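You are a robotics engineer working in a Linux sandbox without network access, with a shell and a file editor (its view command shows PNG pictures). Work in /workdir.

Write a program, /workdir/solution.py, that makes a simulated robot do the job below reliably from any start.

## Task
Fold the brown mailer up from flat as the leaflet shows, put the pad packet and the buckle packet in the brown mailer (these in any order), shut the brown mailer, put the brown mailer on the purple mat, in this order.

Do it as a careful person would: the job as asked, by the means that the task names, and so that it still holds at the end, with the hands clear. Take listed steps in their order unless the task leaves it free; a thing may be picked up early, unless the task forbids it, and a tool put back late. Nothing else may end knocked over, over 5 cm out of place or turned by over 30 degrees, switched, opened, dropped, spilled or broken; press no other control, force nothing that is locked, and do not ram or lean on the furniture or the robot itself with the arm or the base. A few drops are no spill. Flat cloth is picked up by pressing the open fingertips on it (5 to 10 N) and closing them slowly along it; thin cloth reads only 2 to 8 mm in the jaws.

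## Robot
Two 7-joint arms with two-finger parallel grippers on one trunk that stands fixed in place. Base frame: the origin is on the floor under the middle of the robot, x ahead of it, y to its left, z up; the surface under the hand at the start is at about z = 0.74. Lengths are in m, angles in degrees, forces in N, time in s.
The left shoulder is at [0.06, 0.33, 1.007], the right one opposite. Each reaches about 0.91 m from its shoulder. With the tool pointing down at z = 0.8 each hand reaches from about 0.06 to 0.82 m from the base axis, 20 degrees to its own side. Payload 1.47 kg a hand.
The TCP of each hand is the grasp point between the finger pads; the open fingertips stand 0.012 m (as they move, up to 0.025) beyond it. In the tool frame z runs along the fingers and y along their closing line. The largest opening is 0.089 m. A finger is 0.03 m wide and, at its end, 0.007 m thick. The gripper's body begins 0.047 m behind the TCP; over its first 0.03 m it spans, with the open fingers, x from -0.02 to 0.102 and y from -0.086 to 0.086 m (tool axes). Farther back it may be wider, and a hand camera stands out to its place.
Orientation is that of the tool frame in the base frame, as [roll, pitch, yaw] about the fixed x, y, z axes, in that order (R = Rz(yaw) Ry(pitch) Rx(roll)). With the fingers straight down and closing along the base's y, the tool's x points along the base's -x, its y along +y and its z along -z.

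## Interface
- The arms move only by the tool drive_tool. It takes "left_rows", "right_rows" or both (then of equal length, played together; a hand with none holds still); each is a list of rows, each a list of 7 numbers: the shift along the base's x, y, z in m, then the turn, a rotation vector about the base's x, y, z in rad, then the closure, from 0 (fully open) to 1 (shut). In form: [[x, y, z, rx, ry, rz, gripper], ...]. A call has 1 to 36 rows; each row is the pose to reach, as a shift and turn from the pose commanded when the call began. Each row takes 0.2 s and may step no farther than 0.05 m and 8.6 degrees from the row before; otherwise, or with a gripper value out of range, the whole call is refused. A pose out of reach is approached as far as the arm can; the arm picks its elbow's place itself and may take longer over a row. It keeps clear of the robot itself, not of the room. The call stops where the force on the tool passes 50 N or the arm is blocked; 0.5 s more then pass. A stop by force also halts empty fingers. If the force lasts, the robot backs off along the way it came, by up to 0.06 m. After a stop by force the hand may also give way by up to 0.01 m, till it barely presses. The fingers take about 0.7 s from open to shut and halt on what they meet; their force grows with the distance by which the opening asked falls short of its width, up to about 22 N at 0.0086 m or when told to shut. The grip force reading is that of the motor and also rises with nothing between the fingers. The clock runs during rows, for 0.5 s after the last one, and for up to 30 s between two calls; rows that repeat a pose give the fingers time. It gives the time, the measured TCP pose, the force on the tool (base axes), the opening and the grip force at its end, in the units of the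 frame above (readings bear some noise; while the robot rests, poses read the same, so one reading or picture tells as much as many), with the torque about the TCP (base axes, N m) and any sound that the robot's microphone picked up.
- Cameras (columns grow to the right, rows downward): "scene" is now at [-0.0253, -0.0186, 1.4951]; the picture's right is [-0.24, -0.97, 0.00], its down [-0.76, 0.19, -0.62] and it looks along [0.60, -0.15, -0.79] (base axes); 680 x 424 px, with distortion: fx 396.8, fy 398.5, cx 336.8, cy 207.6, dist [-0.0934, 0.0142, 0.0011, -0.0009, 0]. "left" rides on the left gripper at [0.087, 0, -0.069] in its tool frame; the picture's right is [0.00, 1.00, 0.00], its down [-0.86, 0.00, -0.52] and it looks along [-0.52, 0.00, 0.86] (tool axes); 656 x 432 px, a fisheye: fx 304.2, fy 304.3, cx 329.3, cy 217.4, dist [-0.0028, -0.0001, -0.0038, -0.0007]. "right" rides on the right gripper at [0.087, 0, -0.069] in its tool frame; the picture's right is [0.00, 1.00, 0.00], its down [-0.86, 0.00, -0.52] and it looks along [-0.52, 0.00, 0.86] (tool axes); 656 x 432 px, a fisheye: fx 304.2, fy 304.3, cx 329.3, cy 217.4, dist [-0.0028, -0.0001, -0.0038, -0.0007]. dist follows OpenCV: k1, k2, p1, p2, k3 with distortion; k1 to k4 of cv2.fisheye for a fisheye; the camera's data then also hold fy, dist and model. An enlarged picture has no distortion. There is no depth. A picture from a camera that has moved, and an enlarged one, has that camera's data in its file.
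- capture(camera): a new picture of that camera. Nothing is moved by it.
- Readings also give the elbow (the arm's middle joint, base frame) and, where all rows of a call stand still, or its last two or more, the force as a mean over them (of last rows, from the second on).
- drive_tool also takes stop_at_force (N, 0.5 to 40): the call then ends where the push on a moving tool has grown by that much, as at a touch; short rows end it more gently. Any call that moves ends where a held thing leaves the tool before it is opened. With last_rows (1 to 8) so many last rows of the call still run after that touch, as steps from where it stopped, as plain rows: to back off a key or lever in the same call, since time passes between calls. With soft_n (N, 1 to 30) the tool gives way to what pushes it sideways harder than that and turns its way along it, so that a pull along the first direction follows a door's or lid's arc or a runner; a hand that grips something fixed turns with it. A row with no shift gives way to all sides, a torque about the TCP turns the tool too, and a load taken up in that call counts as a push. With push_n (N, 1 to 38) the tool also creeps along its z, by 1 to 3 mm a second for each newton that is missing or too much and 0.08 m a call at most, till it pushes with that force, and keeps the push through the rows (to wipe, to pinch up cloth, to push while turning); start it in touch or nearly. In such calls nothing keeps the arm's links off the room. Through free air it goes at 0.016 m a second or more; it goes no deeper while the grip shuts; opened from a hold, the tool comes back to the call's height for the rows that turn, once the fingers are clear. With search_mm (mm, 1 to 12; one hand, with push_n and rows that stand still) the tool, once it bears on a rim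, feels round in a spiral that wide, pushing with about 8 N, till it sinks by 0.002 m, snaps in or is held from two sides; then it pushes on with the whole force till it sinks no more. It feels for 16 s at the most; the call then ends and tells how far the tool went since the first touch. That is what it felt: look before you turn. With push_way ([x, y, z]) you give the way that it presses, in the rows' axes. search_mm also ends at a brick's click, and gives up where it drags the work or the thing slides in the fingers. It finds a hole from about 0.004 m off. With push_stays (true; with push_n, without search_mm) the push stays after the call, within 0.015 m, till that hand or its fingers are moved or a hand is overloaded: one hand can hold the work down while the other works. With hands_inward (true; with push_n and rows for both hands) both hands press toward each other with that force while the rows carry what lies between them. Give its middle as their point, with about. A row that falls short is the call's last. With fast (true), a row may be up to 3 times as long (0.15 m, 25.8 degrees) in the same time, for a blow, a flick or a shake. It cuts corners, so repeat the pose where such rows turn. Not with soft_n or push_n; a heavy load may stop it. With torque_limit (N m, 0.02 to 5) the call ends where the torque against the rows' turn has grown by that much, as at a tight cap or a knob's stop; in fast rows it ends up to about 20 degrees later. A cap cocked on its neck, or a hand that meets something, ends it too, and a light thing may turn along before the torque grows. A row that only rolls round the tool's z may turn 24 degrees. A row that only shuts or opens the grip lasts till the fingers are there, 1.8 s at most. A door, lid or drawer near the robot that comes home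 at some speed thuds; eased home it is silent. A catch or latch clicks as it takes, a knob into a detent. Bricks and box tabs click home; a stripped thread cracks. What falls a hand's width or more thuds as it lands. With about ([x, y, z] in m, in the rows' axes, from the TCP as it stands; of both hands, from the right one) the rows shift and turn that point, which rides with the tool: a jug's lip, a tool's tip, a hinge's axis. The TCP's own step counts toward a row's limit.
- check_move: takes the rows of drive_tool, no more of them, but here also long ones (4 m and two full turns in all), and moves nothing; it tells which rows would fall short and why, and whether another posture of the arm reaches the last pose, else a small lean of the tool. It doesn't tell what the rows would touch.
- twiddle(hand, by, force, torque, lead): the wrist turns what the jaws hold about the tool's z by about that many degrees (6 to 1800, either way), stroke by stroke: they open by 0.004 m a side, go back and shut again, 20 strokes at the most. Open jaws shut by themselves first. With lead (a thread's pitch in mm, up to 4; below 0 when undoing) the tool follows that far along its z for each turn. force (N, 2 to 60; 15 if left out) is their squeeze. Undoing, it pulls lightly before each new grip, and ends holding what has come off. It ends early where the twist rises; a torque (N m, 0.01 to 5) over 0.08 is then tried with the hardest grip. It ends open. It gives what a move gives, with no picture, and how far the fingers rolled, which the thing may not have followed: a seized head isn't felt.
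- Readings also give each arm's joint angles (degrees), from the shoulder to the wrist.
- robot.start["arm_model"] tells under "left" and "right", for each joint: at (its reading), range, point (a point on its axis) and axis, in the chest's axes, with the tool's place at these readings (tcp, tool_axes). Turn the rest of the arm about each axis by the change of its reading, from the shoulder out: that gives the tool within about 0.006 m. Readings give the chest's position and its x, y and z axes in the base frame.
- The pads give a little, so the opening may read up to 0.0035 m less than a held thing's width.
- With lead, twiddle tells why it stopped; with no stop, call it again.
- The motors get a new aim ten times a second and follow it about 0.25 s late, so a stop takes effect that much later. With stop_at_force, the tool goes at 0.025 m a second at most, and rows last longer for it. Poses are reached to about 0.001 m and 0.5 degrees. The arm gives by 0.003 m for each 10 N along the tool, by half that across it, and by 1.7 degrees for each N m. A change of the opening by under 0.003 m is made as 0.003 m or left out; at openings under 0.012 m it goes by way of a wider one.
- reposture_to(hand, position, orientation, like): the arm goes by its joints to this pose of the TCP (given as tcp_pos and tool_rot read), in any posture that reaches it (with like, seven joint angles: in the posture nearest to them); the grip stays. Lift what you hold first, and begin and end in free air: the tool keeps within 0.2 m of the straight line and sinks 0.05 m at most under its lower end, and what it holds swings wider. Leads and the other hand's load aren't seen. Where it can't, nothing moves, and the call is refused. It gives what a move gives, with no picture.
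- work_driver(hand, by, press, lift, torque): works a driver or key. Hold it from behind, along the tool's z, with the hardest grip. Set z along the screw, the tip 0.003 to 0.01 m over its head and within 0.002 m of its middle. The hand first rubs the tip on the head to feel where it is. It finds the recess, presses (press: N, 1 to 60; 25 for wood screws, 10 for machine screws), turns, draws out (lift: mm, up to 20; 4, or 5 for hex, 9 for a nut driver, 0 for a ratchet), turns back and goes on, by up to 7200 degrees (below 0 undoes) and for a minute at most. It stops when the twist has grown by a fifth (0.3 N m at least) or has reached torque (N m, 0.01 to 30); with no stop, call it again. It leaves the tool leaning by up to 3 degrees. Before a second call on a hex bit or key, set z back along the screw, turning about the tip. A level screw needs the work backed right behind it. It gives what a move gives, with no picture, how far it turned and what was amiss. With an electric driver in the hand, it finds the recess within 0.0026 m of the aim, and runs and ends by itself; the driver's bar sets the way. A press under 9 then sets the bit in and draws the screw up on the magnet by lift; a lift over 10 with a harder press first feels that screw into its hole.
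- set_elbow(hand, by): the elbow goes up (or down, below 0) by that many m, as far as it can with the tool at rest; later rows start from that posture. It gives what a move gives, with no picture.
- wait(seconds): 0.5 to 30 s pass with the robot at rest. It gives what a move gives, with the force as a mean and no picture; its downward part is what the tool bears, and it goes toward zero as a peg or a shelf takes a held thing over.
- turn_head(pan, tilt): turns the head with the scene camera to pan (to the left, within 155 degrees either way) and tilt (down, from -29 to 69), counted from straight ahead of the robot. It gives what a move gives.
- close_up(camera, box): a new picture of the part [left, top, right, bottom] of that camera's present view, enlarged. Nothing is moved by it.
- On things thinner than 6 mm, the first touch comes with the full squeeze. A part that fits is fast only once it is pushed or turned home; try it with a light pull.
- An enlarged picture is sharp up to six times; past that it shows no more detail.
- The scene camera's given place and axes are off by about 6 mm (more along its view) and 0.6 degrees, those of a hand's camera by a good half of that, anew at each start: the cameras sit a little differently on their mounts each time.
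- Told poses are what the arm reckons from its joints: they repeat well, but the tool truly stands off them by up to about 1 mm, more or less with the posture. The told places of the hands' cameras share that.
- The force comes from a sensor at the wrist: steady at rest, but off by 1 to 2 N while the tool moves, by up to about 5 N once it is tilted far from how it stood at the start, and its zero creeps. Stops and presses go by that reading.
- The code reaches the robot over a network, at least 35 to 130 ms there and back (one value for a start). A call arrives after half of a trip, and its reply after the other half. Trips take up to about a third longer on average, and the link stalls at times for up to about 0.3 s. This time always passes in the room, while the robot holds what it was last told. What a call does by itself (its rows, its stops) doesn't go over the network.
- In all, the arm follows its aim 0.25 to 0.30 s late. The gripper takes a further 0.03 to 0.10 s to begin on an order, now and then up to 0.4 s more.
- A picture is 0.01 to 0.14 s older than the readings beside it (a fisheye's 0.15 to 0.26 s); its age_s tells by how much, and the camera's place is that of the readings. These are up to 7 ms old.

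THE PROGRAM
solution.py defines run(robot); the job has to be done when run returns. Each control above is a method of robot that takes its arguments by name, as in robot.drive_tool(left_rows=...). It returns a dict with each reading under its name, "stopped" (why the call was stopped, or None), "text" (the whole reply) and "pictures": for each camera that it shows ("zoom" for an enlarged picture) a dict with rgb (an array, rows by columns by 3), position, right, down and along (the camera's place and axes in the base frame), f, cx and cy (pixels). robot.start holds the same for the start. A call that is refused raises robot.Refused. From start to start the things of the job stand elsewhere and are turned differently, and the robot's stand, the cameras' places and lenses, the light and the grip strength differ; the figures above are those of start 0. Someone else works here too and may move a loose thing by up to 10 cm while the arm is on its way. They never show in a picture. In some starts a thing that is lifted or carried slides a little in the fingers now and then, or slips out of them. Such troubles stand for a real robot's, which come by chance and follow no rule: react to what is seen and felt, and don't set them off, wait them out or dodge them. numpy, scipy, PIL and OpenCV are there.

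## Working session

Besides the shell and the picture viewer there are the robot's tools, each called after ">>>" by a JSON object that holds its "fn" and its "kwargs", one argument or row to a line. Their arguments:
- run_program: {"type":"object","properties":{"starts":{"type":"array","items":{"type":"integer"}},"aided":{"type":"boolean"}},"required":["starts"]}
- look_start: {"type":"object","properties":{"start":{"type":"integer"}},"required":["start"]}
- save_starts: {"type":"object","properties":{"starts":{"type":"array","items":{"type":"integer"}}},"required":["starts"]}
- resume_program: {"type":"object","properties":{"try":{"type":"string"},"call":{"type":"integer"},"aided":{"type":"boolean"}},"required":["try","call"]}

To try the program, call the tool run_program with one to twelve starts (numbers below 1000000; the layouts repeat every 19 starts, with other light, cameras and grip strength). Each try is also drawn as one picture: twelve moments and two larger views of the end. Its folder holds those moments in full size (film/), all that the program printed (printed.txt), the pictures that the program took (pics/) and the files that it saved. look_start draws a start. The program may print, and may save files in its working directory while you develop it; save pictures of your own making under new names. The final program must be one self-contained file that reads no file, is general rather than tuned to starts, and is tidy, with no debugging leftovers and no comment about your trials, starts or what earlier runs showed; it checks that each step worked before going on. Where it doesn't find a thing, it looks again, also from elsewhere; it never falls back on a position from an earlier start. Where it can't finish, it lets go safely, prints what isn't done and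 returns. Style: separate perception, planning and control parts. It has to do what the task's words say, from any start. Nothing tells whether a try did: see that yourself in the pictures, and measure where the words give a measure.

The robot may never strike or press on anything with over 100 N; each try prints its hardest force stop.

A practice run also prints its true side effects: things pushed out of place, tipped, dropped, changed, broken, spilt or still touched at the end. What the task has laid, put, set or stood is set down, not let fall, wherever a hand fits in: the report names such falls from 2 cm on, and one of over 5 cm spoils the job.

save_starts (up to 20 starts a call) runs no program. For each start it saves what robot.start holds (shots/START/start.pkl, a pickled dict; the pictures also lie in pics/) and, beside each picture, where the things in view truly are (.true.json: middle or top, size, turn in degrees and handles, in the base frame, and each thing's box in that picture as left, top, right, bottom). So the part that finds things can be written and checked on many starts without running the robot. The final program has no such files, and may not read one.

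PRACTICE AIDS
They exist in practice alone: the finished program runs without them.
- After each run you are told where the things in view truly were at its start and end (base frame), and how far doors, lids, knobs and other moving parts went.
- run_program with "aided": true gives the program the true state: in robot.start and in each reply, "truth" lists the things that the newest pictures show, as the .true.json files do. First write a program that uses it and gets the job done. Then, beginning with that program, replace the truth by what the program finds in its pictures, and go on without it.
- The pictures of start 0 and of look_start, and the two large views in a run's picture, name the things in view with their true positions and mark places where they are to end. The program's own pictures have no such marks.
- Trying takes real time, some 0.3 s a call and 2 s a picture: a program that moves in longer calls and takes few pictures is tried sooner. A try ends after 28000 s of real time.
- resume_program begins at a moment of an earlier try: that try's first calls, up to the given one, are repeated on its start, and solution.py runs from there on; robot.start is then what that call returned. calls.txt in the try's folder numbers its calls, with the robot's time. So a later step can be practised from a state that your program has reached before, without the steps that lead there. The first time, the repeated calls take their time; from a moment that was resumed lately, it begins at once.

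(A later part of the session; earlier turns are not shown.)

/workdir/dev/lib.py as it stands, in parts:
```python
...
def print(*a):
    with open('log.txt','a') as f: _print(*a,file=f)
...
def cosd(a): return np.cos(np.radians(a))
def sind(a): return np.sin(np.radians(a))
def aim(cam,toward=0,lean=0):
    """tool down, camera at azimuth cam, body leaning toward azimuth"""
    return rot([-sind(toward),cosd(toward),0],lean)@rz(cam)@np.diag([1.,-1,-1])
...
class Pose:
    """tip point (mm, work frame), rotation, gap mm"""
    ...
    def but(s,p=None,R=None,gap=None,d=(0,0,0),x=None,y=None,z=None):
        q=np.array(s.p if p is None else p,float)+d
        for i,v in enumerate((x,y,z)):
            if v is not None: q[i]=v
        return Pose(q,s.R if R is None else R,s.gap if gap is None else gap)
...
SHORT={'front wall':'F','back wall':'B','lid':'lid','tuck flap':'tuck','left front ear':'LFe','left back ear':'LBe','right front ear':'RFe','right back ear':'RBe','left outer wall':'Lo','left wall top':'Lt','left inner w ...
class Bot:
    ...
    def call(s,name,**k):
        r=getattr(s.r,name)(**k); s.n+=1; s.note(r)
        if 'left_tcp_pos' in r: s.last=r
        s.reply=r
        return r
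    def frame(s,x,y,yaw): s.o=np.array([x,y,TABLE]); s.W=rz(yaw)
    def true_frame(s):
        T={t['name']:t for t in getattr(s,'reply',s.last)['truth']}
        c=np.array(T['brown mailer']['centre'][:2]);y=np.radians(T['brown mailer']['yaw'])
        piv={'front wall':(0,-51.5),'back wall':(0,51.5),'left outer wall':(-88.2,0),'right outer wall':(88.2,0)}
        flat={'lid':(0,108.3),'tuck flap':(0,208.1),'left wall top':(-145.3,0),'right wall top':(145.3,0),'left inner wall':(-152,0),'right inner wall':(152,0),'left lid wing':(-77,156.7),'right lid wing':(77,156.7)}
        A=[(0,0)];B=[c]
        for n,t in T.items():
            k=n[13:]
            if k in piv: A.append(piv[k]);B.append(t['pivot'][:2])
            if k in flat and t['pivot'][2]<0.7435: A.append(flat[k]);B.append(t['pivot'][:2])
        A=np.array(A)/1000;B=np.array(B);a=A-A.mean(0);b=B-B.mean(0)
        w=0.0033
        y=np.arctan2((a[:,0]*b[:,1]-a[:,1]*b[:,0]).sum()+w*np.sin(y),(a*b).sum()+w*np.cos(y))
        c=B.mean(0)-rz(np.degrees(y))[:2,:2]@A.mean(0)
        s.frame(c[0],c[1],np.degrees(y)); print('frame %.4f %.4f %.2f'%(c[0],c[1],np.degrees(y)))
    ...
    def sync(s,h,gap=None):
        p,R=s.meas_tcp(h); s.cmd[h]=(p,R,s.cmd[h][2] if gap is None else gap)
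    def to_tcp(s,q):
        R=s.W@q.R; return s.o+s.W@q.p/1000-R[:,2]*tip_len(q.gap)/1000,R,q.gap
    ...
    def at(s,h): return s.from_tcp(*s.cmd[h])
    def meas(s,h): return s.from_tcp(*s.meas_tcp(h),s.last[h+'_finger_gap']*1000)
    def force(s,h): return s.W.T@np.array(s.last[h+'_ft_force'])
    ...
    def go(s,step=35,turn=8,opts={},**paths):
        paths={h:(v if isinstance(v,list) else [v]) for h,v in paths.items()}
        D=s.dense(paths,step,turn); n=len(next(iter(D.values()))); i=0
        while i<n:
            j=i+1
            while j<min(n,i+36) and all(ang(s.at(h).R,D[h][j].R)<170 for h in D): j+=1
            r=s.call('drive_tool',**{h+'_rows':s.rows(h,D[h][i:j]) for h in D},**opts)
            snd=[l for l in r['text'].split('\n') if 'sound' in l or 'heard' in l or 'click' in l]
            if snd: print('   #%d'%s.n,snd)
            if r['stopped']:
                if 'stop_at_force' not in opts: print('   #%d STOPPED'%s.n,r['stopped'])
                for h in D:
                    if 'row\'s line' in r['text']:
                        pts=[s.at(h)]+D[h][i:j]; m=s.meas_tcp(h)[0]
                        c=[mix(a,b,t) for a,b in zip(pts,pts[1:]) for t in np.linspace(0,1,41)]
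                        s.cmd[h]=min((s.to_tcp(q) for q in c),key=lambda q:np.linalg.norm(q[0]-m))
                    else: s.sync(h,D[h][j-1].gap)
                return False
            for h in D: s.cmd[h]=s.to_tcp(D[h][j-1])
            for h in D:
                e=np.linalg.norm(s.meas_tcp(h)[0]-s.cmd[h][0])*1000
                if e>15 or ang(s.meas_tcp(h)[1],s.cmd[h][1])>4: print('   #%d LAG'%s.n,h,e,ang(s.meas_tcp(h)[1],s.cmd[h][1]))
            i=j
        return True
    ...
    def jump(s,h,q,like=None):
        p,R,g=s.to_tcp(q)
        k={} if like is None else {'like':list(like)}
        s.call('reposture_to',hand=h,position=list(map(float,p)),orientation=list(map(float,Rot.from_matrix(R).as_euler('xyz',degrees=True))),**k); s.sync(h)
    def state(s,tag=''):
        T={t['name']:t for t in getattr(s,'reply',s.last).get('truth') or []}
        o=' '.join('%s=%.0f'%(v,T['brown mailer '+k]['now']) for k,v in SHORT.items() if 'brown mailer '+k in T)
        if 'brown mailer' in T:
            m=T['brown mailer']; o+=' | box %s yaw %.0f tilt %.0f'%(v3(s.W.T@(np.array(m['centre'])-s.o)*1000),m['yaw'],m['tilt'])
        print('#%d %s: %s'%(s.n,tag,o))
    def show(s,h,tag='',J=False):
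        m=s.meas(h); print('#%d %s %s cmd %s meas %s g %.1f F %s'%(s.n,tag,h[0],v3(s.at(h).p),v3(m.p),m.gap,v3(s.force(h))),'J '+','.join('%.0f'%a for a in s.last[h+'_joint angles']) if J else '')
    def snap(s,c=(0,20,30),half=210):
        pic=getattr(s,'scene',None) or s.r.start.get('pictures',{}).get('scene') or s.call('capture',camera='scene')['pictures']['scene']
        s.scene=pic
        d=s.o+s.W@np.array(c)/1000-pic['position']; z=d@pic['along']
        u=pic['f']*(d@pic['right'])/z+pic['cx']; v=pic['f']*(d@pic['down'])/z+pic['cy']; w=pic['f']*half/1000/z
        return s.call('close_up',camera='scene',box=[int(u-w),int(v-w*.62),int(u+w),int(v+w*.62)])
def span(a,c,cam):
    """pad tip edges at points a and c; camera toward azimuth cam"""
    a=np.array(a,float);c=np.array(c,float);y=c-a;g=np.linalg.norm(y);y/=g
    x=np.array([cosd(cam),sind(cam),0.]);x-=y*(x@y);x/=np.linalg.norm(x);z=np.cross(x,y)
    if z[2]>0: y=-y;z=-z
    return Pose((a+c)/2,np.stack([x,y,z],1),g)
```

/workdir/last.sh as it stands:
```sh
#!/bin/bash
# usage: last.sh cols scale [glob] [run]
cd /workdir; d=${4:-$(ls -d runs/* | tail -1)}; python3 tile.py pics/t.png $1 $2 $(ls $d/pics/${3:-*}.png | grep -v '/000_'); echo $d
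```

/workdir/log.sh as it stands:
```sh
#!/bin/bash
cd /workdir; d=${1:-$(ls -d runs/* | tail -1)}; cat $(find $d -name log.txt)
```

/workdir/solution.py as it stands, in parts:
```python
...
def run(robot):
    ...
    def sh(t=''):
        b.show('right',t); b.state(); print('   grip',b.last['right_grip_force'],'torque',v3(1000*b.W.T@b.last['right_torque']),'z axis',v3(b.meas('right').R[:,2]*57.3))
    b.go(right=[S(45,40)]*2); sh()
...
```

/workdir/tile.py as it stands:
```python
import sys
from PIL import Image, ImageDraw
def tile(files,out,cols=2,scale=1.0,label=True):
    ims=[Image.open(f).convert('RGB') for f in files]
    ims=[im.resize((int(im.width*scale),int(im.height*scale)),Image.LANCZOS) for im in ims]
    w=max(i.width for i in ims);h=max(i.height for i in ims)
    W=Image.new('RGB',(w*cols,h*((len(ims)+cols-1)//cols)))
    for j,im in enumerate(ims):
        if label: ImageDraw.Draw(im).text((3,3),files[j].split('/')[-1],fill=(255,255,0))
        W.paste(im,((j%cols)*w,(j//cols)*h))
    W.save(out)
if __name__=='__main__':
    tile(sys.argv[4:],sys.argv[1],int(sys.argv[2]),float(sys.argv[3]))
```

```bash
cd /workdir; ./log.sh | sed 's/ B=.*|/ |/'
```

```text
frame 0.4933 0.0200 -103.38
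   #1 STOPPED stopped in row 2 (right hand): the held thing left the tool; the commanded pose is now the measured one
#1  r cmd 33.0,-64.6,6.7 meas 33.0,-64.6,6.7 g 45.1 F 0.5,-0.2,2.9 
#1 : F=15 | box 4.2,-0.3,1.0 yaw -103 tilt 0
   grip 0.0 torque -49.1,-52.8,20.0 z axis 0.2,-36.9,-43.8
#2  r cmd 29.0,-63.5,17.8 meas 28.3,-63.7,18.3 g 44.4 F 0.2,-0.4,2.4 
#2 : F=15 | box 1.0,-0.0,1.0 yaw -104 tilt 0
   grip 0.0 torque -58.8,-55.1,20.0 z axis 0.0,-43.7,-37.1
#3 rel r cmd 29.0,-83.0,-4.0 meas 28.4,-81.9,-0.1 g 70.1 F 1.5,-0.4,8.5 
#3 : F=15 | box 1.3,-1.0,2.0 yaw -104 tilt 0
   grip 2.5 torque -122.3,-90.8,-80.0 z axis -0.1,-0.1,-57.3
#4 shut r cmd 29.0,-70.0,-4.0 meas 24.9,-70.5,3.6 g 45.6 F -0.0,-4.2,13.7 
#4 : F=19 | box -2.0,12.6,1.0 yaw -104 tilt 0
   grip 15.5 torque 304.8,-71.4,-70.0 z axis -0.3,1.0,-57.3
#5 lean r cmd 29.0,-63.7,18.1 meas 25.7,-57.8,27.0 g 43.9 F -1.0,3.5,19.8 
#5 : F=69 | box -1.8,11.6,1.0 yaw -103 tilt 0
   grip 16.4 torque 252.0,-22.3,50.0 z axis -0.5,-43.0,-37.8
#6 rel r cmd 29.0,-83.0,-4.0 meas 28.5,-82.1,0.3 g 70.1 F 0.7,-0.2,7.7 
#6 : F=29 | box 1.3,-1.0,2.0 yaw -103 tilt 0
   grip 2.2 torque -139.5,-105.1,10.0 z axis -0.1,0.0,-57.3
#7 shut r cmd 29.0,-70.0,-4.0 meas 24.9,-70.3,3.6 g 45.1 F -0.3,-3.1,14.4 
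#7 : F=33 | box -2.8,7.3,2.0 yaw -104 tilt 0
   grip 6.6 torque 255.2,-165.4,-120.0 z axis -0.5,0.7,-57.3
#8 more r cmd 29.0,-65.5,-4.0 meas 24.6,-63.8,5.1 g 35.2 F 0.2,-1.4,15.5 
#8 : F=50 | box -3.0,8.3,1.0 yaw -104 tilt 0
   grip 5.2 torque 311.7,-100.6,-10.0 z axis -0.5,0.9,-57.3
#9 more r cmd 29.0,-60.6,-4.0 meas 24.9,-57.4,4.2 g 24.8 F -0.5,1.7,13.2 
#9 : F=61 | box -2.8,7.3,1.0 yaw -104 tilt 0
   grip 5.3 torque 329.8,-3.8,30.0 z axis -0.5,0.9,-57.3
#10 more r cmd 29.0,-55.4,-4.0 meas 26.7,-51.0,2.5 g 3.2 F -1.1,3.2,9.2 
#10 : F=88 | box -1.4,1.4,1.0 yaw -104 tilt 0
   grip 8.2 torque 211.2,19.4,0.0 z axis -0.7,0.7,-57.3
frame 0.4949 0.0206 -103.74
#11  r cmd 29.0,-51.5,26.3 meas 29.0,-51.1,25.8 g 7.9 F -0.1,0.2,0.3 
#11 : F=73 | box 0.8,3.4,14.0 yaw -104 tilt 9
   grip 3.2 torque 92.2,2.0,0.0 z axis -0.1,-0.0,-57.3
#12 95 r cmd 29.0,-49.3,26.2 meas 28.4,-49.3,24.3 g 7.9 F -0.1,-0.1,0.3 
#12 : F=78 | box 0.3,5.3,13.0 yaw -104 tilt 8
   grip 2.7 torque 97.4,65.0,10.0 z axis 0.1,-5.1,-57.1
#13 rel: F=41 | box 1.1,23.0,2.0 yaw -103 tilt 0
#14 4s: F=41 | box 1.1,23.0,2.0 yaw -103 tilt 0
   #16 LAG right 21.672746923804326 1.4413304266901728
#16 120 r cmd 29.0,-39.0,23.0 meas 27.0,-30.6,42.0 g 13.2 F 9.9,-0.1,36.6 
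#16 : F=77 | box 0.2,35.2,1.0 yaw -104 tilt 0
   grip 27.6 torque 161.7,-156.1,80.0 z axis -0.6,-27.5,-50.3
#17 rel: F=38 | box -0.2,41.2,2.0 yaw -104 tilt 0
#18 4s: F=38 | box -0.2,41.2,2.0 yaw -104 tilt 0
   #20 STOPPED stopped in row 10 (right hand): the held thing left the tool; the commanded pose is now the measured one
#20 145 r cmd 29.1,-31.2,14.8 meas 29.1,-31.2,14.8 g 0.0 F -0.2,-0.0,1.1 
#20 : F=18 | box -1.3,70.8,10.0 yaw -102 tilt 10
   grip 22.6 torque -104.7,-77.1,60.0 z axis 0.0,-47.1,-32.7
#21 rel: F=13 | box 0.8,91.9,10.0 yaw -105 tilt 9
#22 4s: F=13 | box 1.7,92.2,10.0 yaw -104 tilt 9
#23 : F=25 | box 1.5,93.1,8.0 yaw -104 tilt 7
#24 20s: F=25 | box 1.5,93.1,8.0 yaw -104 tilt 7
```

```bash
cd /workdir/dev; sed -n 16,20p ../runs/013_start10/calls.txt; cat > e4.py <<'E'
def run(robot):
    b=Bot(robot); b.true_frame()
    b.go(right=[span((26,-49,-1),(26,-49-g,-1),180) for g in range(8,70,6)])
    b.go(right=[b.at('right').but(z=70)]); b.state('rel'); b.true_frame()
    def P(y,z,lean=0): return Pose((35,y-15,z),aim(-90),0)
    b.go(right=[P(-115,70),P(-115,20)])
    b.jump('left',Pose((-40,25,150),aim(-90,160,35),88.9))
    b.go(left=Pose((-45,25,15),aim(-90,180,35),0))
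    b.go(left=b.at('left').but(z=-2),step=5); b.show('left',J=1); b.true_frame()
    def A(a,h=35): return P(-51.5-1.5/sind(a)-h*cosd(a)/sind(a),h+1.5)
    for a,h,t in ((60,35,0),(75,35,0),(90,35,0),(90,35,20),(110,35,0),(130,28,0),(130,28,0),(150,18,0),(170,6,0),(177,1,0)):
        b.go(right=[A(50,30),A(min(a,90),max(h,30)),A(min(a,130),max(h,28)),A(a,h)]+[A(a,h)]*3,step=15); b.show('right'); b.state(a)
        if t: b.call('wait',seconds=t); b.show('right')
        b.go(right=[A(min(a,130),max(h,28)),A(min(a,90),max(h,30)),P(-105,30),P(-105,30)],step=20); b.state('rel')
    b.call('wait',seconds=15); b.state('15s')
    b.go(right=[A(90,40)]*4,step=15); b.show('right'); b.state(90)
E
./mk e4.py
```

```text
16 33.8 s drive_tool
17 35.8 s drive_tool
18 37.9 s drive_tool
19 45.5 s drive_tool
20 48.2 s drive_tool
```

>>> {"fn": "resume_program", "kwargs": {
  "try": "013_start10",
  "call": 18,
  "aided": true
}}

```text
start 10: the program ran to its end; ended at 138 s after 29 calls; force stops 1, the hardest at 50 N; side effects: spares box is still touched; picture: runs/014_start10/film.png
truly, at the start (base frame, m): brown mailer middle [0.483, 0.019, 0.741], turned -103.0 degrees; pad packet middle [0.728, 0.32, 0.748], turned -75.0 degrees; brown mailer inside top [0.486, 0.018, 0.743], turned -103.0 degrees; buckle packet middle [0.71, 0.427, 0.748], turned -177.0 degrees; purple mat top [0.57, -0.35, 0.742], turned -90.0 degrees; brown mailer right wall top middle [0.449, -0.126, 0.741], turned to -0.0 degrees (shut 90.0, open 0.0); brown mailer right outer wall middle [0.456, -0.095, 0.741], turned to -0.0 degrees (shut 90.0, open 0.0); brown mailer right inner wall middle [0.441, -0.156, 0.741], turned to -0.0 degrees (shut 90.0, open 0.0); brown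 mailer right front ear middle [0.382, -0.068, 0.741], turned to -0.0 degrees (shut 90.0, open 0.0); brown mailer right back ear middle [0.535, -0.104, 0.741], turned to 0.0 degrees (shut 90.0, open 0.0); brown mailer front wall middle [0.405, 0.037, 0.741], turned to 0.0 degrees (shut 90.0, open 0.0); brown mailer back wall middle [0.561, 0.0, 0.741], turned to -0.0 degrees (shut 90.0, open 0.0); brown mailer right lid wing middle [0.615, -0.113, 0.741], turned to 0.0 degrees (shut 90.0, open 0.0); lamp box middle [0.46, 0.771, 0.761], turned -3.0 degrees; brown mailer lid middle [0.637, -0.017, 0.741], turned to -0.0 degrees (shut 90.0, open 0.0); pad box middle [0.46, 0.859, 0.756], turned -2.0 degrees
truly, at the end (base frame, m): brown mailer middle [0.518, 0.012, 0.741], turned -87.0 degrees; pad packet middle [0.728, 0.32, 0.748], turned -75.0 degrees; brown mailer inside top [0.522, 0.013, 0.743], turned -87.0 degrees; buckle packet middle [0.71, 0.427, 0.748], turned -177.0 degrees; purple mat top [0.57, -0.35, 0.742], turned -90.0 degrees; brown mailer front wall middle [0.449, 0.009, 0.763], turned to 51.1 degrees (shut 90.0, open 0.0); brown mailer left outer wall middle [0.512, 0.129, 0.742], turned to 0.1 degrees (shut 90.0, open 0.0); brown mailer left back ear middle [0.591, 0.124, 0.742], turned to 0.3 degrees (shut 90.0, open 0.0); brown mailer back wall middle [0.598, 0.017, 0.742], turned to 0.0 degrees (shut 90.0, open 0.0); brown mailer left wall top middle [0.511, 0.161, 0.742], turned to -0.0 degrees (shut 90.0, open 0.0); brown mailer left front ear middle [0.444, 0.116, 0.763], turned to 0.0 degrees (shut 90.0, open 0.0); brown mailer right front ear middle [0.456, -0.098, 0.763], turned to 0.1 degrees (shut 90.0, open 0.0); brown mailer left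 inner wall middle [0.509, 0.192, 0.742], turned to -0.0 degrees (shut 90.0, open 0.0); brown mailer left lid wing middle [0.672, 0.118, 0.742], turned to 0.1 degrees (shut 90.0, open 0.0); brown mailer lid middle [0.677, 0.021, 0.742], turned to -0.0 degrees (shut 90.0, open 0.0); brown mailer right outer wall middle [0.525, -0.104, 0.742], turned to 0.0 degrees (shut 90.0, open 0.0)
truly, parts that move: brown mailer right wall top turns from 90 (shut) to 0 (open) degrees: -0 at the start, -0 to -0 on the way, 0 at the end; brown mailer right outer wall turns from 90 (shut) to 0 (open) degrees: -0 at the start, -0 to 0.4 on the way, 0 at the end; brown mailer right inner wall turns from 90 (shut) to 0 (open) degrees: -0 at the start, -0 to -0 on the way, -0 at the end; brown mailer right front ear turns from 90 (shut) to 0 (open) degrees: -0 at the start, -0 to 0.1 on the way, 0.1 at the end; brown mailer right back ear turns from 90 (shut) to 0 (open) degrees: 0 at the start, 0 to 0 on the way, 0 at the end; brown mailer front wall turns from 90 (shut) to 0 (open) degrees: 0 at the start, 0 to 91 on the way, 51.1 at the end; brown mailer back wall turns from 90 (shut) to 0 (open) degrees: -0 at the start, -0 to -0 on the way, 0 at the end; brown mailer right lid wing turns from 90 (shut) to 0 (open) degrees: 0 at the start, 0 to 0 on the way, 0 at the end
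```

```bash
cd /workdir; ./log.sh | sed 's/ B=.*|/ |/'
```

```text
frame 0.4949 0.0206 -103.74
#2 rel: F=41 | box -0.2,-5.1,2.0 yaw -104 tilt 0
frame 0.4901 0.0220 -103.73
#6  l cmd -45.0,25.0,-2.0 meas -44.4,26.9,4.5 g 0.0 F -0.8,-4.4,12.2 J 60,46,-51,111,80,71,132
frame 0.4910 0.0220 -103.83
#7  r cmd 35.0,-88.4,36.5 meas 37.3,-92.4,30.1 g 0.0 F 0.4,-0.8,-0.3 
#7 60: F=61 | box 0.5,2.2,1.0 yaw -103 tilt 0
#8 rel: F=42 | box 0.5,2.2,1.0 yaw -103 tilt 0
#9  r cmd 35.0,-77.4,36.5 meas 37.5,-81.5,30.3 g 0.0 F -0.3,-2.5,1.5 
#9 75: F=72 | box 0.2,3.1,1.0 yaw -102 tilt 0
#10 rel: F=42 | box 0.2,3.1,1.0 yaw -102 tilt 0
#11  r cmd 35.0,-68.0,36.5 meas 37.0,-72.2,30.2 g 0.0 F -0.1,-2.6,1.6 
#11 90: F=80 | box 1.0,4.3,1.0 yaw -102 tilt 0
#12 rel: F=42 | box 1.0,4.3,1.0 yaw -102 tilt 0
#13  r cmd 35.0,-68.0,36.5 meas 37.3,-72.4,29.5 g 0.0 F -0.9,-1.9,1.1 
#13 90: F=79 | box 0.7,5.3,1.0 yaw -101 tilt 0
#14  r cmd 35.0,-68.0,36.5 meas 37.6,-72.0,29.5 g 0.0 F 0.7,-2.4,0.5 
#15 rel: F=42 | box 0.7,5.3,1.0 yaw -101 tilt 0
#16  r cmd 35.0,-55.4,36.5 meas 37.4,-60.2,29.7 g 0.0 F -0.1,-3.5,1.2 
#16 110: F=89 | box 1.5,6.5,1.0 yaw -101 tilt 0
#17 rel: F=46 | box 1.5,6.5,1.0 yaw -101 tilt 0
#18  r cmd 35.0,-45.0,29.5 meas 38.4,-50.2,21.7 g 0.0 F 1.5,-4.7,0.9 
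#18 130: F=90 | box 2.7,14.0,1.0 yaw -96 tilt 0
#19 rel: F=49 | box 2.7,14.0,1.0 yaw -96 tilt 0
#20  r cmd 35.0,-45.0,29.5 meas 37.4,-50.3,23.0 g 0.0 F -0.2,-4.1,1.9 
#20 130: F=90 | box 2.5,15.0,1.0 yaw -96 tilt 0
#21 rel: F=50 | box 2.5,15.0,1.0 yaw -96 tilt 0
#22  r cmd 35.0,-38.3,19.5 meas 38.3,-43.4,12.4 g 0.0 F 1.6,-4.9,2.4 
#22 150: F=91 | box 2.5,19.1,1.0 yaw -93 tilt 0
#23 rel: F=51 | box 2.2,20.1,1.0 yaw -93 tilt 0
#24  r cmd 35.0,-41.1,7.5 meas 37.9,-45.1,0.7 g 0.0 F -0.4,-2.2,1.2 
#24 170: F=89 | box 2.2,20.1,1.0 yaw -93 tilt 0
#25 rel: F=51 | box 2.2,20.1,1.0 yaw -93 tilt 0
   #26 STOPPED stopped in row 11 (right hand): the force on the tool passed its limit at 50 N (the readings are from after the stop); the commanded pose is now the measured one
#26  r cmd 37.6,-74.9,-0.3 meas 37.6,-74.9,-0.3 g 0.0 F 0.6,0.1,0.9 
#26 177: F=55 | box 2.2,20.1,1.0 yaw -93 tilt 0
#27 rel: F=51 | box 3.3,28.6,1.0 yaw -87 tilt 0
#28 15s: F=51 | box 3.3,28.6,1.0 yaw -87 tilt 0
#29  r cmd 35.0,-68.0,41.5 meas 34.9,-68.1,41.4 g 0.0 F 0.1,0.4,0.0 
#29 90: F=51 | box 3.3,28.6,1.0 yaw -87 tilt 0
```

```bash
cd /workdir/dev; cat > e4.py <<'E'
def run(robot):
    b=Bot(robot); b.true_frame()
    b.go(right=[span((26,-49,3),(26,-49-g,3),180) for g in range(8,70,6)])
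    b.go(right=[b.at('right').but(z=80)]); b.state('rel'); b.true_frame(); b.sync('right')
    def P(y,z,lean=0): return Pose((25,y-14,z),aim(-90),0)
    b.go(right=[P(-115,70),P(-115,20)])
    b.jump('left',Pose((-40,25,150),aim(-90,160,35),88.9))
    b.go(left=Pose((-30,28,15),aim(-90,180,40),0))
    b.go(left=b.at('left').but(z=-5),step=5); b.show('left',J=1); b.true_frame()
    def A(a,r=47): return P(-51.5-1.5*sind(a)-r*cosd(a),1.5+r*sind(a)-1.5*cosd(a))
    for a,t in ((92,8),(110,0),(110,8),(130,0),(130,3),(130,10),(150,8),(165,8),(178,8)):
        b.go(right=[P(-90,30)]+[A(t) for t in np.linspace(90,a,6)]+[A(a)]*2,step=15); b.show('right'); b.state(a)
        if t: b.call('wait',seconds=t); b.show('right'); b.state()
        b.go(right=[A(t) for t in np.linspace(a,90,4)]+[P(-105,30)],step=20); b.state('rel')
    b.call('wait',seconds=15); b.state('15s')
    b.go(right=[A(90)]*4,step=15); b.show('right'); b.state(90)
E
./mk e4.py
```

```text
(no output)
```

>>> {"fn": "resume_program", "kwargs": {
  "try": "013_start10",
  "call": 18,
  "aided": true
}}

```text
start 10: the program ran to its end; ended at 174 s after 33 calls; force stops 0; side effects: spares box is still touched; picture: runs/015_start10/film.png
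truly, at the start (base frame, m): brown mailer middle [0.483, 0.019, 0.741], turned -103.0 degrees; pad packet middle [0.728, 0.32, 0.748], turned -75.0 degrees; brown mailer inside top [0.486, 0.018, 0.743], turned -103.0 degrees; buckle packet middle [0.71, 0.427, 0.748], turned -177.0 degrees; purple mat top [0.57, -0.35, 0.742], turned -90.0 degrees; brown mailer right wall top middle [0.449, -0.126, 0.741], turned to -0.0 degrees (shut 90.0, open 0.0); brown mailer right outer wall middle [0.456, -0.095, 0.741], turned to -0.0 degrees (shut 90.0, open 0.0); brown mailer right inner wall middle [0.441, -0.156, 0.741], turned to -0.0 degrees (shut 90.0, open 0.0); brown mailer right front ear middle [0.382, -0.068, 0.741], turned to -0.0 degrees (shut 90.0, open 0.0); brown mailer right back ear middle [0.535, -0.104, 0.741], turned to 0.0 degrees (shut 90.0, open 0.0); brown mailer front wall middle [0.405, 0.037, 0.741], turned to 0.0 degrees (shut 90.0, open 0.0); brown mailer back wall middle [0.561, 0.0, 0.741], turned to -0.0 degrees (shut 90.0, open 0.0); brown mailer right lid wing middle [0.615, -0.113, 0.741], turned to 0.0 degrees (shut 90.0, open 0.0); lamp box middle [0.46, 0.771, 0.761], turned -3.0 degrees; brown mailer lid middle [0.637, -0.017, 0.741], turned to -0.0 degrees (shut 90.0, open 0.0); pad box middle [0.46, 0.859, 0.756], turned -2.0 degrees
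truly, at the end (base frame, m): brown mailer middle [0.5, 0.02, 0.741], turned -102.0 degrees; pad packet middle [0.728, 0.32, 0.748], turned -75.0 degrees; brown mailer inside top [0.504, 0.019, 0.743], turned -102.0 degrees; buckle packet middle [0.71, 0.427, 0.748], turned -177.0 degrees; purple mat top [0.57, -0.35, 0.742], turned -90.0 degrees; brown mailer front wall middle [0.453, 0.03, 0.769], turned to 96.8 degrees (shut 90.0, open 0.0); brown mailer back wall middle [0.578, 0.003, 0.742], turned to 0.0 degrees (shut 90.0, open 0.0); brown mailer left outer wall middle [0.525, 0.134, 0.742], turned to 0.1 degrees (shut 90.0, open 0.0); brown mailer left back ear middle [0.6, 0.108, 0.742], turned to 0.3 degrees (shut 90.0, open 0.0); brown mailer right front ear middle [0.416, -0.065, 0.77], turned to -45.1 degrees (shut 90.0, open 0.0); brown mailer left front ear middle [0.459, 0.132, 0.77], turned to -45.1 degrees (shut 90.0, open 0.0); brown mailer left wall top middle [0.532, 0.165, 0.742], turned to -0.0 degrees (shut 90.0, open 0.0); brown mailer right outer wall middle [0.475, -0.095, 0.742], turned to 0.1 degrees (shut 90.0, open 0.0); brown mailer lid middle [0.655, -0.014, 0.742], turned to -0.1 degrees (shut 90.0, open 0.0); brown mailer left inner wall middle [0.538, 0.196, 0.742], turned to -0.0 degrees (shut 90.0, open 0.0); brown mailer left lid wing middle [0.676, 0.081, 0.742], turned to 0.1 degrees (shut 90.0, open 0.0)
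truly, parts that move: brown mailer right wall top turns from 90 (shut) to 0 (open) degrees: -0 at the start, -0.1 to -0 on the way, -0.1 at the end; brown mailer right outer wall turns from 90 (shut) to 0 (open) degrees: -0 at the start, -0 to 0.3 on the way, 0.1 at the end; brown mailer right inner wall turns from 90 (shut) to 0 (open) degrees: -0 at the start, -0 to -0 on the way, -0 at the end; brown mailer right front ear turns from 90 (shut) to 0 (open) degrees: -0 at the start, -78.8 to 0.1 on the way, -45.1 at the end; brown mailer right back ear turns from 90 (shut) to 0 (open) degrees: 0 at the start, 0 to 0 on the way, 0 at the end; brown mailer front wall turns from 90 (shut) to 0 (open) degrees: 0 at the start, 0 to 161.6 on the way, 96.8 at the end; brown mailer back wall turns from 90 (shut) to 0 (open) degrees: -0 at the start, -0 to 0.1 on the way, 0 at the end; brown mailer right lid wing turns from 90 (shut) to 0 (open) degrees: 0 at the start, 0 to 0 on the way, 0 at the end
```

```bash
cd /workdir; ./log.sh | sed -E 's/ (B|lid|LBe|RBe|L[oitw]|R[oitw])=-?[0-9]+//g'
```

```text
frame 0.4949 0.0206 -103.74
#2 rel: F=42 LFe=0 RFe=0 | box -0.2,-1.0,2.0 yaw -104 tilt 0
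frame 0.4940 0.0210 -103.63
#6  l cmd -30.0,28.0,-5.0 meas -28.2,30.1,5.3 g 0.0 F -0.3,-7.4,19.9 J 57,47,-48,109,83,74,131
frame 0.4952 0.0206 -103.77
#7  r cmd 25.0,-65.4,48.5 meas 25.2,-65.8,48.0 g 0.0 F 0.4,-2.4,-1.4 
#7 92: F=89 LFe=0 RFe=0 | box -0.1,2.9,1.0 yaw -103 tilt 0
#8  r cmd 25.0,-65.4,48.5 meas 25.2,-65.4,48.1 g 0.0 F 0.5,-2.2,-1.3 
#8 : F=89 LFe=0 RFe=0 | box 0.7,4.1,1.0 yaw -103 tilt 0
#9 rel: F=51 LFe=0 RFe=0 | box 0.7,4.1,1.0 yaw -103 tilt 0
#10  r cmd 25.0,-50.8,46.2 meas 24.5,-51.2,46.4 g 0.0 F 0.4,-2.7,1.3 
#10 110: F=106 LFe=0 RFe=0 | box 0.7,4.1,1.0 yaw -103 tilt 0
#11 rel: F=56 LFe=0 RFe=0 | box 0.7,4.1,1.0 yaw -103 tilt 0
#12  r cmd 25.0,-50.8,46.2 meas 24.5,-51.3,46.5 g 0.0 F -0.4,-2.4,1.9 
#12 110: F=106 LFe=0 RFe=0 | box 0.7,4.1,1.0 yaw -103 tilt 0
#13  r cmd 25.0,-50.8,46.2 meas 24.9,-51.5,46.2 g 0.0 F -0.5,-1.8,1.8 
#13 : F=105 LFe=0 RFe=0 | box 0.7,4.1,1.0 yaw -103 tilt 0
#14 rel: F=61 LFe=0 RFe=0 | box 0.7,4.1,1.0 yaw -103 tilt 0
#15  r cmd 25.0,-36.4,38.5 meas 24.1,-36.0,40.1 g 0.0 F 0.2,-1.7,2.8 
#15 130: F=126 LFe=0 RFe=0 | box 0.7,4.1,1.0 yaw -103 tilt 0
#16 rel: F=67 LFe=0 RFe=0 | box 0.7,4.1,1.0 yaw -103 tilt 0
#17  r cmd 25.0,-36.4,38.5 meas 24.6,-36.1,39.3 g 0.0 F -1.2,-1.5,2.5 
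#17 130: F=126 LFe=0 RFe=0 | box 0.7,4.1,1.0 yaw -103 tilt 0
#18  r cmd 25.0,-36.4,38.5 meas 24.9,-36.3,39.1 g 0.0 F -0.4,-1.2,2.2 
#18 : F=126 LFe=0 RFe=0 | box 0.7,4.1,1.0 yaw -103 tilt 0
#19 rel: F=73 LFe=0 RFe=0 | box 0.7,4.1,1.0 yaw -103 tilt 0
#20  r cmd 25.0,-36.4,38.5 meas 24.7,-36.5,39.6 g 0.0 F -0.4,-1.2,2.6 
#20 130: F=126 LFe=0 RFe=0 | box 0.7,4.1,1.0 yaw -103 tilt 0
#21  r cmd 25.0,-36.4,38.5 meas 24.8,-37.0,39.4 g 0.0 F -0.1,-0.5,2.5 
#21 : F=125 LFe=0 RFe=0 | box 0.7,4.1,1.0 yaw -102 tilt 0
#22 rel: F=74 LFe=0 RFe=0 | box 0.7,4.1,1.0 yaw -102 tilt 0
#23  r cmd 25.0,-25.5,26.3 meas 24.1,-26.2,29.9 g 0.0 F 2.5,-5.5,9.1 
#23 150: F=142 LFe=-16 RFe=-16 | box 0.7,4.1,1.0 yaw -102 tilt 0
#24  r cmd 25.0,-25.5,26.3 meas 23.8,-25.8,29.3 g 0.0 F 1.4,-3.8,7.1 
#24 : F=144 LFe=-20 RFe=-20 | box 0.7,4.1,1.0 yaw -102 tilt 0
#25 rel: F=85 LFe=-7 RFe=-7 | box 0.7,4.1,1.0 yaw -102 tilt 0
#26  r cmd 25.0,-20.5,15.1 meas 23.5,-22.3,23.1 g 0.0 F 5.2,-8.0,17.0 
#26 165: F=152 LFe=-43 RFe=-43 | box -0.6,4.8,1.0 yaw -102 tilt 0
#27  r cmd 25.0,-20.5,15.1 meas 23.5,-20.2,18.9 g 0.0 F 0.9,-2.8,8.3 
#27 : F=158 LFe=-69 RFe=-69 | box -0.6,4.8,1.0 yaw -102 tilt 0
#28 rel: F=94 LFe=-38 RFe=-38 | box -0.6,4.8,1.0 yaw -102 tilt 0
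#29  r cmd 25.0,-18.6,4.6 meas 23.9,-19.6,15.8 g 0.0 F 8.8,-9.9,24.7 
#29 178: F=162 LFe=-79 RFe=-79 | box -0.6,4.8,1.0 yaw -102 tilt 0
#30  r cmd 25.0,-18.6,4.6 meas 23.6,-19.2,15.8 g 0.0 F 8.1,-9.4,24.2 
#30 : F=162 LFe=-79 RFe=-79 | box -0.6,4.8,1.0 yaw -102 tilt 0
#31 rel: F=97 LFe=-45 RFe=-45 | box -0.6,4.8,1.0 yaw -102 tilt 0
#32 15s: F=97 LFe=-45 RFe=-45 | box -0.6,4.8,1.0 yaw -102 tilt 0
#33  r cmd 25.0,-67.0,48.5 meas 25.0,-67.5,47.9 g 0.0 F 0.2,0.1,0.1 
#33 90: F=97 LFe=-45 RFe=-45 | box -0.6,4.8,1.0 yaw -102 tilt 0
```

```bash
cd /workdir/dev
python3 - <<'E'
s=open('lib.py').read()
s=s.replace("""            for h in D: s.cmd[h]=s.to_tcp(D[h][j-1])
""","""            for h in D: s.cmd[h]=s.to_tcp(D[h][j-1])
            with open('cal.jsonl','a') as f:
                for h in H: f.write(json.dumps([s.n,h,s.cmd[h][0].tolist(),s.cmd[h][1].tolist()]+[s.last[h+k] for k in ('_tcp_pos','_tool_rot','_ft_force','_torque','_joint angles')])+'\\n')
""")
s=s.replace("for k,v in SHORT.items() if 'brown mailer '+k in T)","for k,v in SHORT.items() if 'brown mailer '+k in T and abs(T['brown mailer '+k]['now'])>0.7)")
s=s.replace("if k in flat and t['pivot'][2]<0.7435","if k in flat and t['pivot'][2]<0.7445")
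s+='''
X,Y,Z=np.eye(3)
def support(R,n,gap=0):
    m=R.T@n
    return 12*abs(m[0])+(6+gap/2)*abs(m[1])+3*np.hypot(m[0],m[2])-3*m[2]
def against(hinge,e0,n0,R,r,a):
    e=e0*cosd(a)+n0*sind(a); n=n0*cosd(a)-e0*sind(a)
    return Pose(np.array(hinge)+r*e-n*(1.5+support(R,n)),R,0)
def hold(b,h,q,force):
    q=q.but(d=(0,0,support(q.R,-Z,q.gap)))
    b.go(**{h:[q.but(d=(0,0,25)),q.but(d=(0,0,6)),q.but(d=(0,0,1)),q.but(d=(0,0,-3))]})
    for k in range(3):
        F=b.force(h); dz=np.clip((force-F[2])/2.2,-3,5)
        lat=F[:2]*(1+dz/max(F[2]/2.2,2))/2.0
        if abs(dz)<1 and np.hypot(*F[:2])<2: break
        b.go(**{h:[b.at(h).but(d=(*lat,-dz))]*2})
    b.show(h,'hold',1)
def unhold(b,h,up=30):
    m=b.meas(h); b.go(**{h:[b.at(h).but(p=m.p),b.at(h).but(p=m.p+Z*4),b.at(h).but(p=m.p+Z*up)]})
'''
open('lib.py','w').write(s)
E
cat > st.py <<'E'
def drag(b,x,y,yaw):
    q=Pose((0,10,3),aim(-110),88)
    hold(b,'right',q,10)
    q=b.at('right'); b.frame(x,y,yaw); b.go(right=q,step=10,turn=4); b.show('right','drag'); unhold(b,'right'); b.state(); b.true_frame()
def peel_front(b):
    x=32
    def S(a,slack,press):
        edge=np.array([x,-51.5-57*cosd(a),57*sind(a)-0.6]); foot=np.array([x,-29,3.])
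        q=span(foot,edge,180); lean=max(0,-q.R[1,2])
        return q.but(d=(0,0,6*lean-press),gap=q.gap+slack)
    b.go(right=[S(0,7,-30),S(0,7,-6)])
    b.go(right=[S(0,7,9)]*2,step=4); b.show('right','down',1)
    b.go(right=[S(0,2,9),S(0,-3,9)]+[S(0,-7,9)]*2); b.show('right','squeeze'); print(b.last['right_grip_force'])
    b.go(right=[S(a,-7,9) for a in (2,4,7,10,14,18)]); b.show('right'); b.state(b.last['right_grip_force'])
    b.go(right=[S(a,-7,9) for a in range(24,61,6)]); b.show('right',J=1); b.state(b.last['right_grip_force'])
    b.go(right=[S(60,-4,4),S(55,10,0),S(50,12,-10),S(30,6,-60)]); b.state('rel')
def fold_front(b):
    R=aim(180,-50,40)
    def P(a,r): return against((15,-51.5,1.5),-Y,Z,R,r,a)
    b.go(right=[Pose((15,-125,60),R,0)]); b.show('right',J=1)
    b.jump('left',Pose((-50,25,120),aim(0,180,50),88.9),like=[40,20,-20,100,0,60,-60]); b.show('left',J=1)
    hold(b,'left',Pose((-35,25,3),aim(0,180,50),24),20); b.true_frame()
    b.go(right=[Pose((15,-125,14),R,0),P(30,48),P(45,46)]+[P(a,46) for a in range(60,136,15)]+[P(142,46),P(148,46),P(153,46)],step=15); b.show('right',J=1); b.state()
    b.call('wait',seconds=4); b.show('right'); b.state()
    b.go(right=[P(a,46) for a in (130,105,80)]+[Pose((15,-90,90),R,0)]); b.state('rel')
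def peel_lid(b):
    x=0
    def S(a,r,dz=0):
        c=np.array([x,51.5+r*cosd(a),r*sind(a)+dz]); return span(c,c+70*np.array([0,-cosd(4.5),sind(4.5)]),180)
    b.go(right=[Pose((80,-60,110),aim(180,0,30),70),Pose((80,150,80),aim(180,0,10),70),S(0,213,30),S(0,213,5)]); b.show('right',J=1)
    b.go(right=[S(0,213,-1.5)]*2+[S(0,209,-1.5),S(0,205,-1.5),S(0,205,-1.5)],step=4); b.show('right','edge')
    b.go(right=[S(a,205,-1) for a in (.5,1,2,3,5,7,10)]); b.show('right'); b.state()
    b.go(right=[S(a,205,-1) for a in range(14,41,4)]); b.show('right'); b.state()
    b.go(right=[S(a,205,-1-(a-40)*.35) for a in range(45,96,5)]); b.show('right'); b.state()
    b.go(right=[S(a,205,-20) for a in range(85,50,-10)]+[S(45,230,0),S(50,230,40)]); b.state('rel')
def fold_back(b):
    unhold(b,'left',40)
    hold(b,'left',Pose((-160,0,3),aim(0,180,45),70),20); b.true_frame()
    def P(a,r,lean=0): return against((10,51.5,1.5),Y,Z,aim(180,90,lean),r,a)
    b.go(right=[P(40,250),P(38,215),P(50,198)]+[P(a,195) for a in range(60,131,10)]); b.show('right',J=1); b.state()
    b.go(right=[P(131,150,8),P(131,50,8)],step=20); b.show('right',J=1); b.state()
    b.go(right=[P(a,48,8) for a in (136,142,148,153)]); b.show('right'); b.state()
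    b.call('wait',seconds=4); b.show('right'); b.state()
    b.go(right=[P(131,50,8),P(130,150,8),P(130,195)]+[P(a,195) for a in (120,110,100,90,80)]+[P(78,240)]); b.state('rel')
E
cat > r.py <<'E'
def run(robot):
    b=Bot(robot); b.true_frame()
    drag(b,0.48,0.0,-90)
    peel_front(b); b.true_frame()
    if b.things['brown mailer front wall']['now']<15: return
    fold_front(b); b.true_frame()
    peel_lid(b)
    if b.things['brown mailer back wall']['now']<15: return
    fold_back(b)
    b.snap()
E
./mk st.py r.py
```

```text
(no output)
```

>>> {"fn": "run_program", "kwargs": {
  "starts": [10],
  "aided": true
}}

```text
start 10: the program ran to its end; ended at 21 s after 10 calls; force stops 0; side effects: none; picture: runs/016_start10/film.png
truly, at the start (base frame, m): brown mailer middle [0.483, 0.019, 0.741], turned -103.0 degrees; pad packet middle [0.728, 0.32, 0.748], turned -75.0 degrees; brown mailer inside top [0.486, 0.018, 0.743], turned -103.0 degrees; buckle packet middle [0.71, 0.427, 0.748], turned -177.0 degrees; purple mat top [0.57, -0.35, 0.742], turned -90.0 degrees; brown mailer right wall top middle [0.449, -0.126, 0.741], turned to -0.0 degrees (shut 90.0, open 0.0); brown mailer right outer wall middle [0.456, -0.095, 0.741], turned to -0.0 degrees (shut 90.0, open 0.0); brown mailer right inner wall middle [0.441, -0.156, 0.741], turned to -0.0 degrees (shut 90.0, open 0.0); brown mailer right front ear middle [0.382, -0.068, 0.741], turned to -0.0 degrees (shut 90.0, open 0.0); brown mailer right back ear middle [0.535, -0.104, 0.741], turned to 0.0 degrees (shut 90.0, open 0.0); brown mailer front wall middle [0.405, 0.037, 0.741], turned to 0.0 degrees (shut 90.0, open 0.0); brown mailer back wall middle [0.561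, 0.0, 0.741], turned to -0.0 degrees (shut 90.0, open 0.0); brown mailer right lid wing middle [0.615, -0.113, 0.741], turned to 0.0 degrees (shut 90.0, open 0.0); lamp box middle [0.46, 0.771, 0.761], turned -3.0 degrees; brown mailer lid middle [0.637, -0.017, 0.741], turned to -0.0 degrees (shut 90.0, open 0.0); pad box middle [0.46, 0.859, 0.756], turned -2.0 degrees
truly, at the end (base frame, m): brown mailer middle [0.487, 0.013, 0.741], turned -101.0 degrees; pad packet middle [0.728, 0.32, 0.748], turned -75.0 degrees; brown mailer inside top [0.491, 0.012, 0.743], turned -101.0 degrees; buckle packet middle [0.71, 0.427, 0.748], turned -177.0 degrees; purple mat top [0.57, -0.35, 0.742], turned -90.0 degrees; brown mailer front wall middle [0.408, 0.028, 0.742], turned to 0.1 degrees (shut 90.0, open 0.0); brown mailer right front ear middle [0.389, -0.078, 0.742], turned to 0.2 degrees (shut 90.0, open 0.0); brown mailer right outer wall middle [0.465, -0.102, 0.742], turned to 0.1 degrees (shut 90.0, open 0.0); brown mailer right wall top middle [0.459, -0.134, 0.742], turned to -0.0 degrees (shut 90.0, open 0.0); brown mailer left front ear middle [0.43, 0.133, 0.742], turned to 0.0 degrees (shut 90.0, open 0.0); brown mailer back wall middle [0.566, -0.003, 0.741], turned to -0.0 degrees (shut 90.0, open 0.0); brown mailer right inner wall middle [0.453, -0.164, 0.742], turned to -0.0 degrees (shut 90.0, open 0.0); brown mailer right back ear middle [0.544, -0.108, 0.742], turned to 0.1 degrees (shut 90.0, open 0.0); brown mailer left outer wall middle [0.509, 0.127, 0.742], turned to 0.1 degrees (shut 90.0, open 0.0); brown mailer left wall top middle [0.515, 0.159, 0.742], turned to 0.0 degrees (shut 90.0, open 0.0); brown mailer left back ear middle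 [0.584, 0.103, 0.742], turned to 0.0 degrees (shut 90.0, open 0.0)
truly, parts that move: brown mailer right wall top turns from 90 (shut) to 0 (open) degrees: -0 at the start, -0 to -0 on the way, -0 at the end; brown mailer right outer wall turns from 90 (shut) to 0 (open) degrees: -0 at the start, -0 to 0.1 on the way, 0.1 at the end; brown mailer right inner wall turns from 90 (shut) to 0 (open) degrees: -0 at the start, -0 to -0 on the way, -0 at the end; brown mailer right front ear turns from 90 (shut) to 0 (open) degrees: -0 at the start, -0 to 0.2 on the way, 0.2 at the end; brown mailer right back ear turns from 90 (shut) to 0 (open) degrees: 0 at the start, 0 to 0.1 on the way, 0.1 at the end; brown mailer front wall turns from 90 (shut) to 0 (open) degrees: 0 at the start, 0 to 0.2 on the way, 0.1 at the end; brown mailer back wall turns from 90 (shut) to 0 (open) degrees: -0 at the start, -0 to -0 on the way, -0 at the end; brown mailer right lid wing turns from 90 (shut) to 0 (open) degrees: 0 at the start, 0 to 0 on the way, 0 at the end
```

```bash
cd /workdir; ./log.sh
```

```text
frame 0.4826 0.0187 -103.18
#2 hold r cmd 0.7,9.7,-2.6 meas -1.2,10.2,2.4 g 89.2 F 0.3,-1.1,8.2 J 43,34,-5,108,4,38,-111
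#3 drag r cmd 0.7,9.7,-2.6 meas -1.4,11.3,1.9 g 89.5 F -0.1,0.1,7.2 
   #4 STOPPED stopped in row 3 (right hand): the held thing left the tool; the commanded pose is now the measured one
#4 :  | box -12.0,2.0,2.0 yaw -101 tilt 0
frame 0.4823 0.0124 -100.76
#6 down r cmd 32.0,-68.8,-7.8 meas 31.9,-69.0,0.6 g 89.2 F 6.7,-3.8,16.4 J 58,23,-14,128,9,28,-42
#7 squeeze r cmd 32.0,-68.8,-7.8 meas 29.8,-70.3,1.2 g 75.6 F 4.3,-6.1,17.3 
12.1
   #8 STOPPED stopped in row 6 (right hand): the held thing left the tool; the commanded pose is now the measured one
#8  r cmd 29.1,-63.6,7.4 meas 29.1,-63.6,7.3 g 70.3 F 0.8,-0.4,2.3 
#8 0.3:  | box -2.4,4.3,1.0 yaw -101 tilt 0
#9  r cmd 32.0,-54.5,20.9 meas 32.7,-54.1,21.3 g 60.7 F 0.9,0.8,2.6 J 31,45,-3,87,27,84,-63
#9 0.1:  | box -0.2,-2.4,1.0 yaw -101 tilt 0
#10 rel:  | box -1.5,4.5,1.0 yaw -101 tilt 0
frame 0.4866 0.0125 -100.86
```

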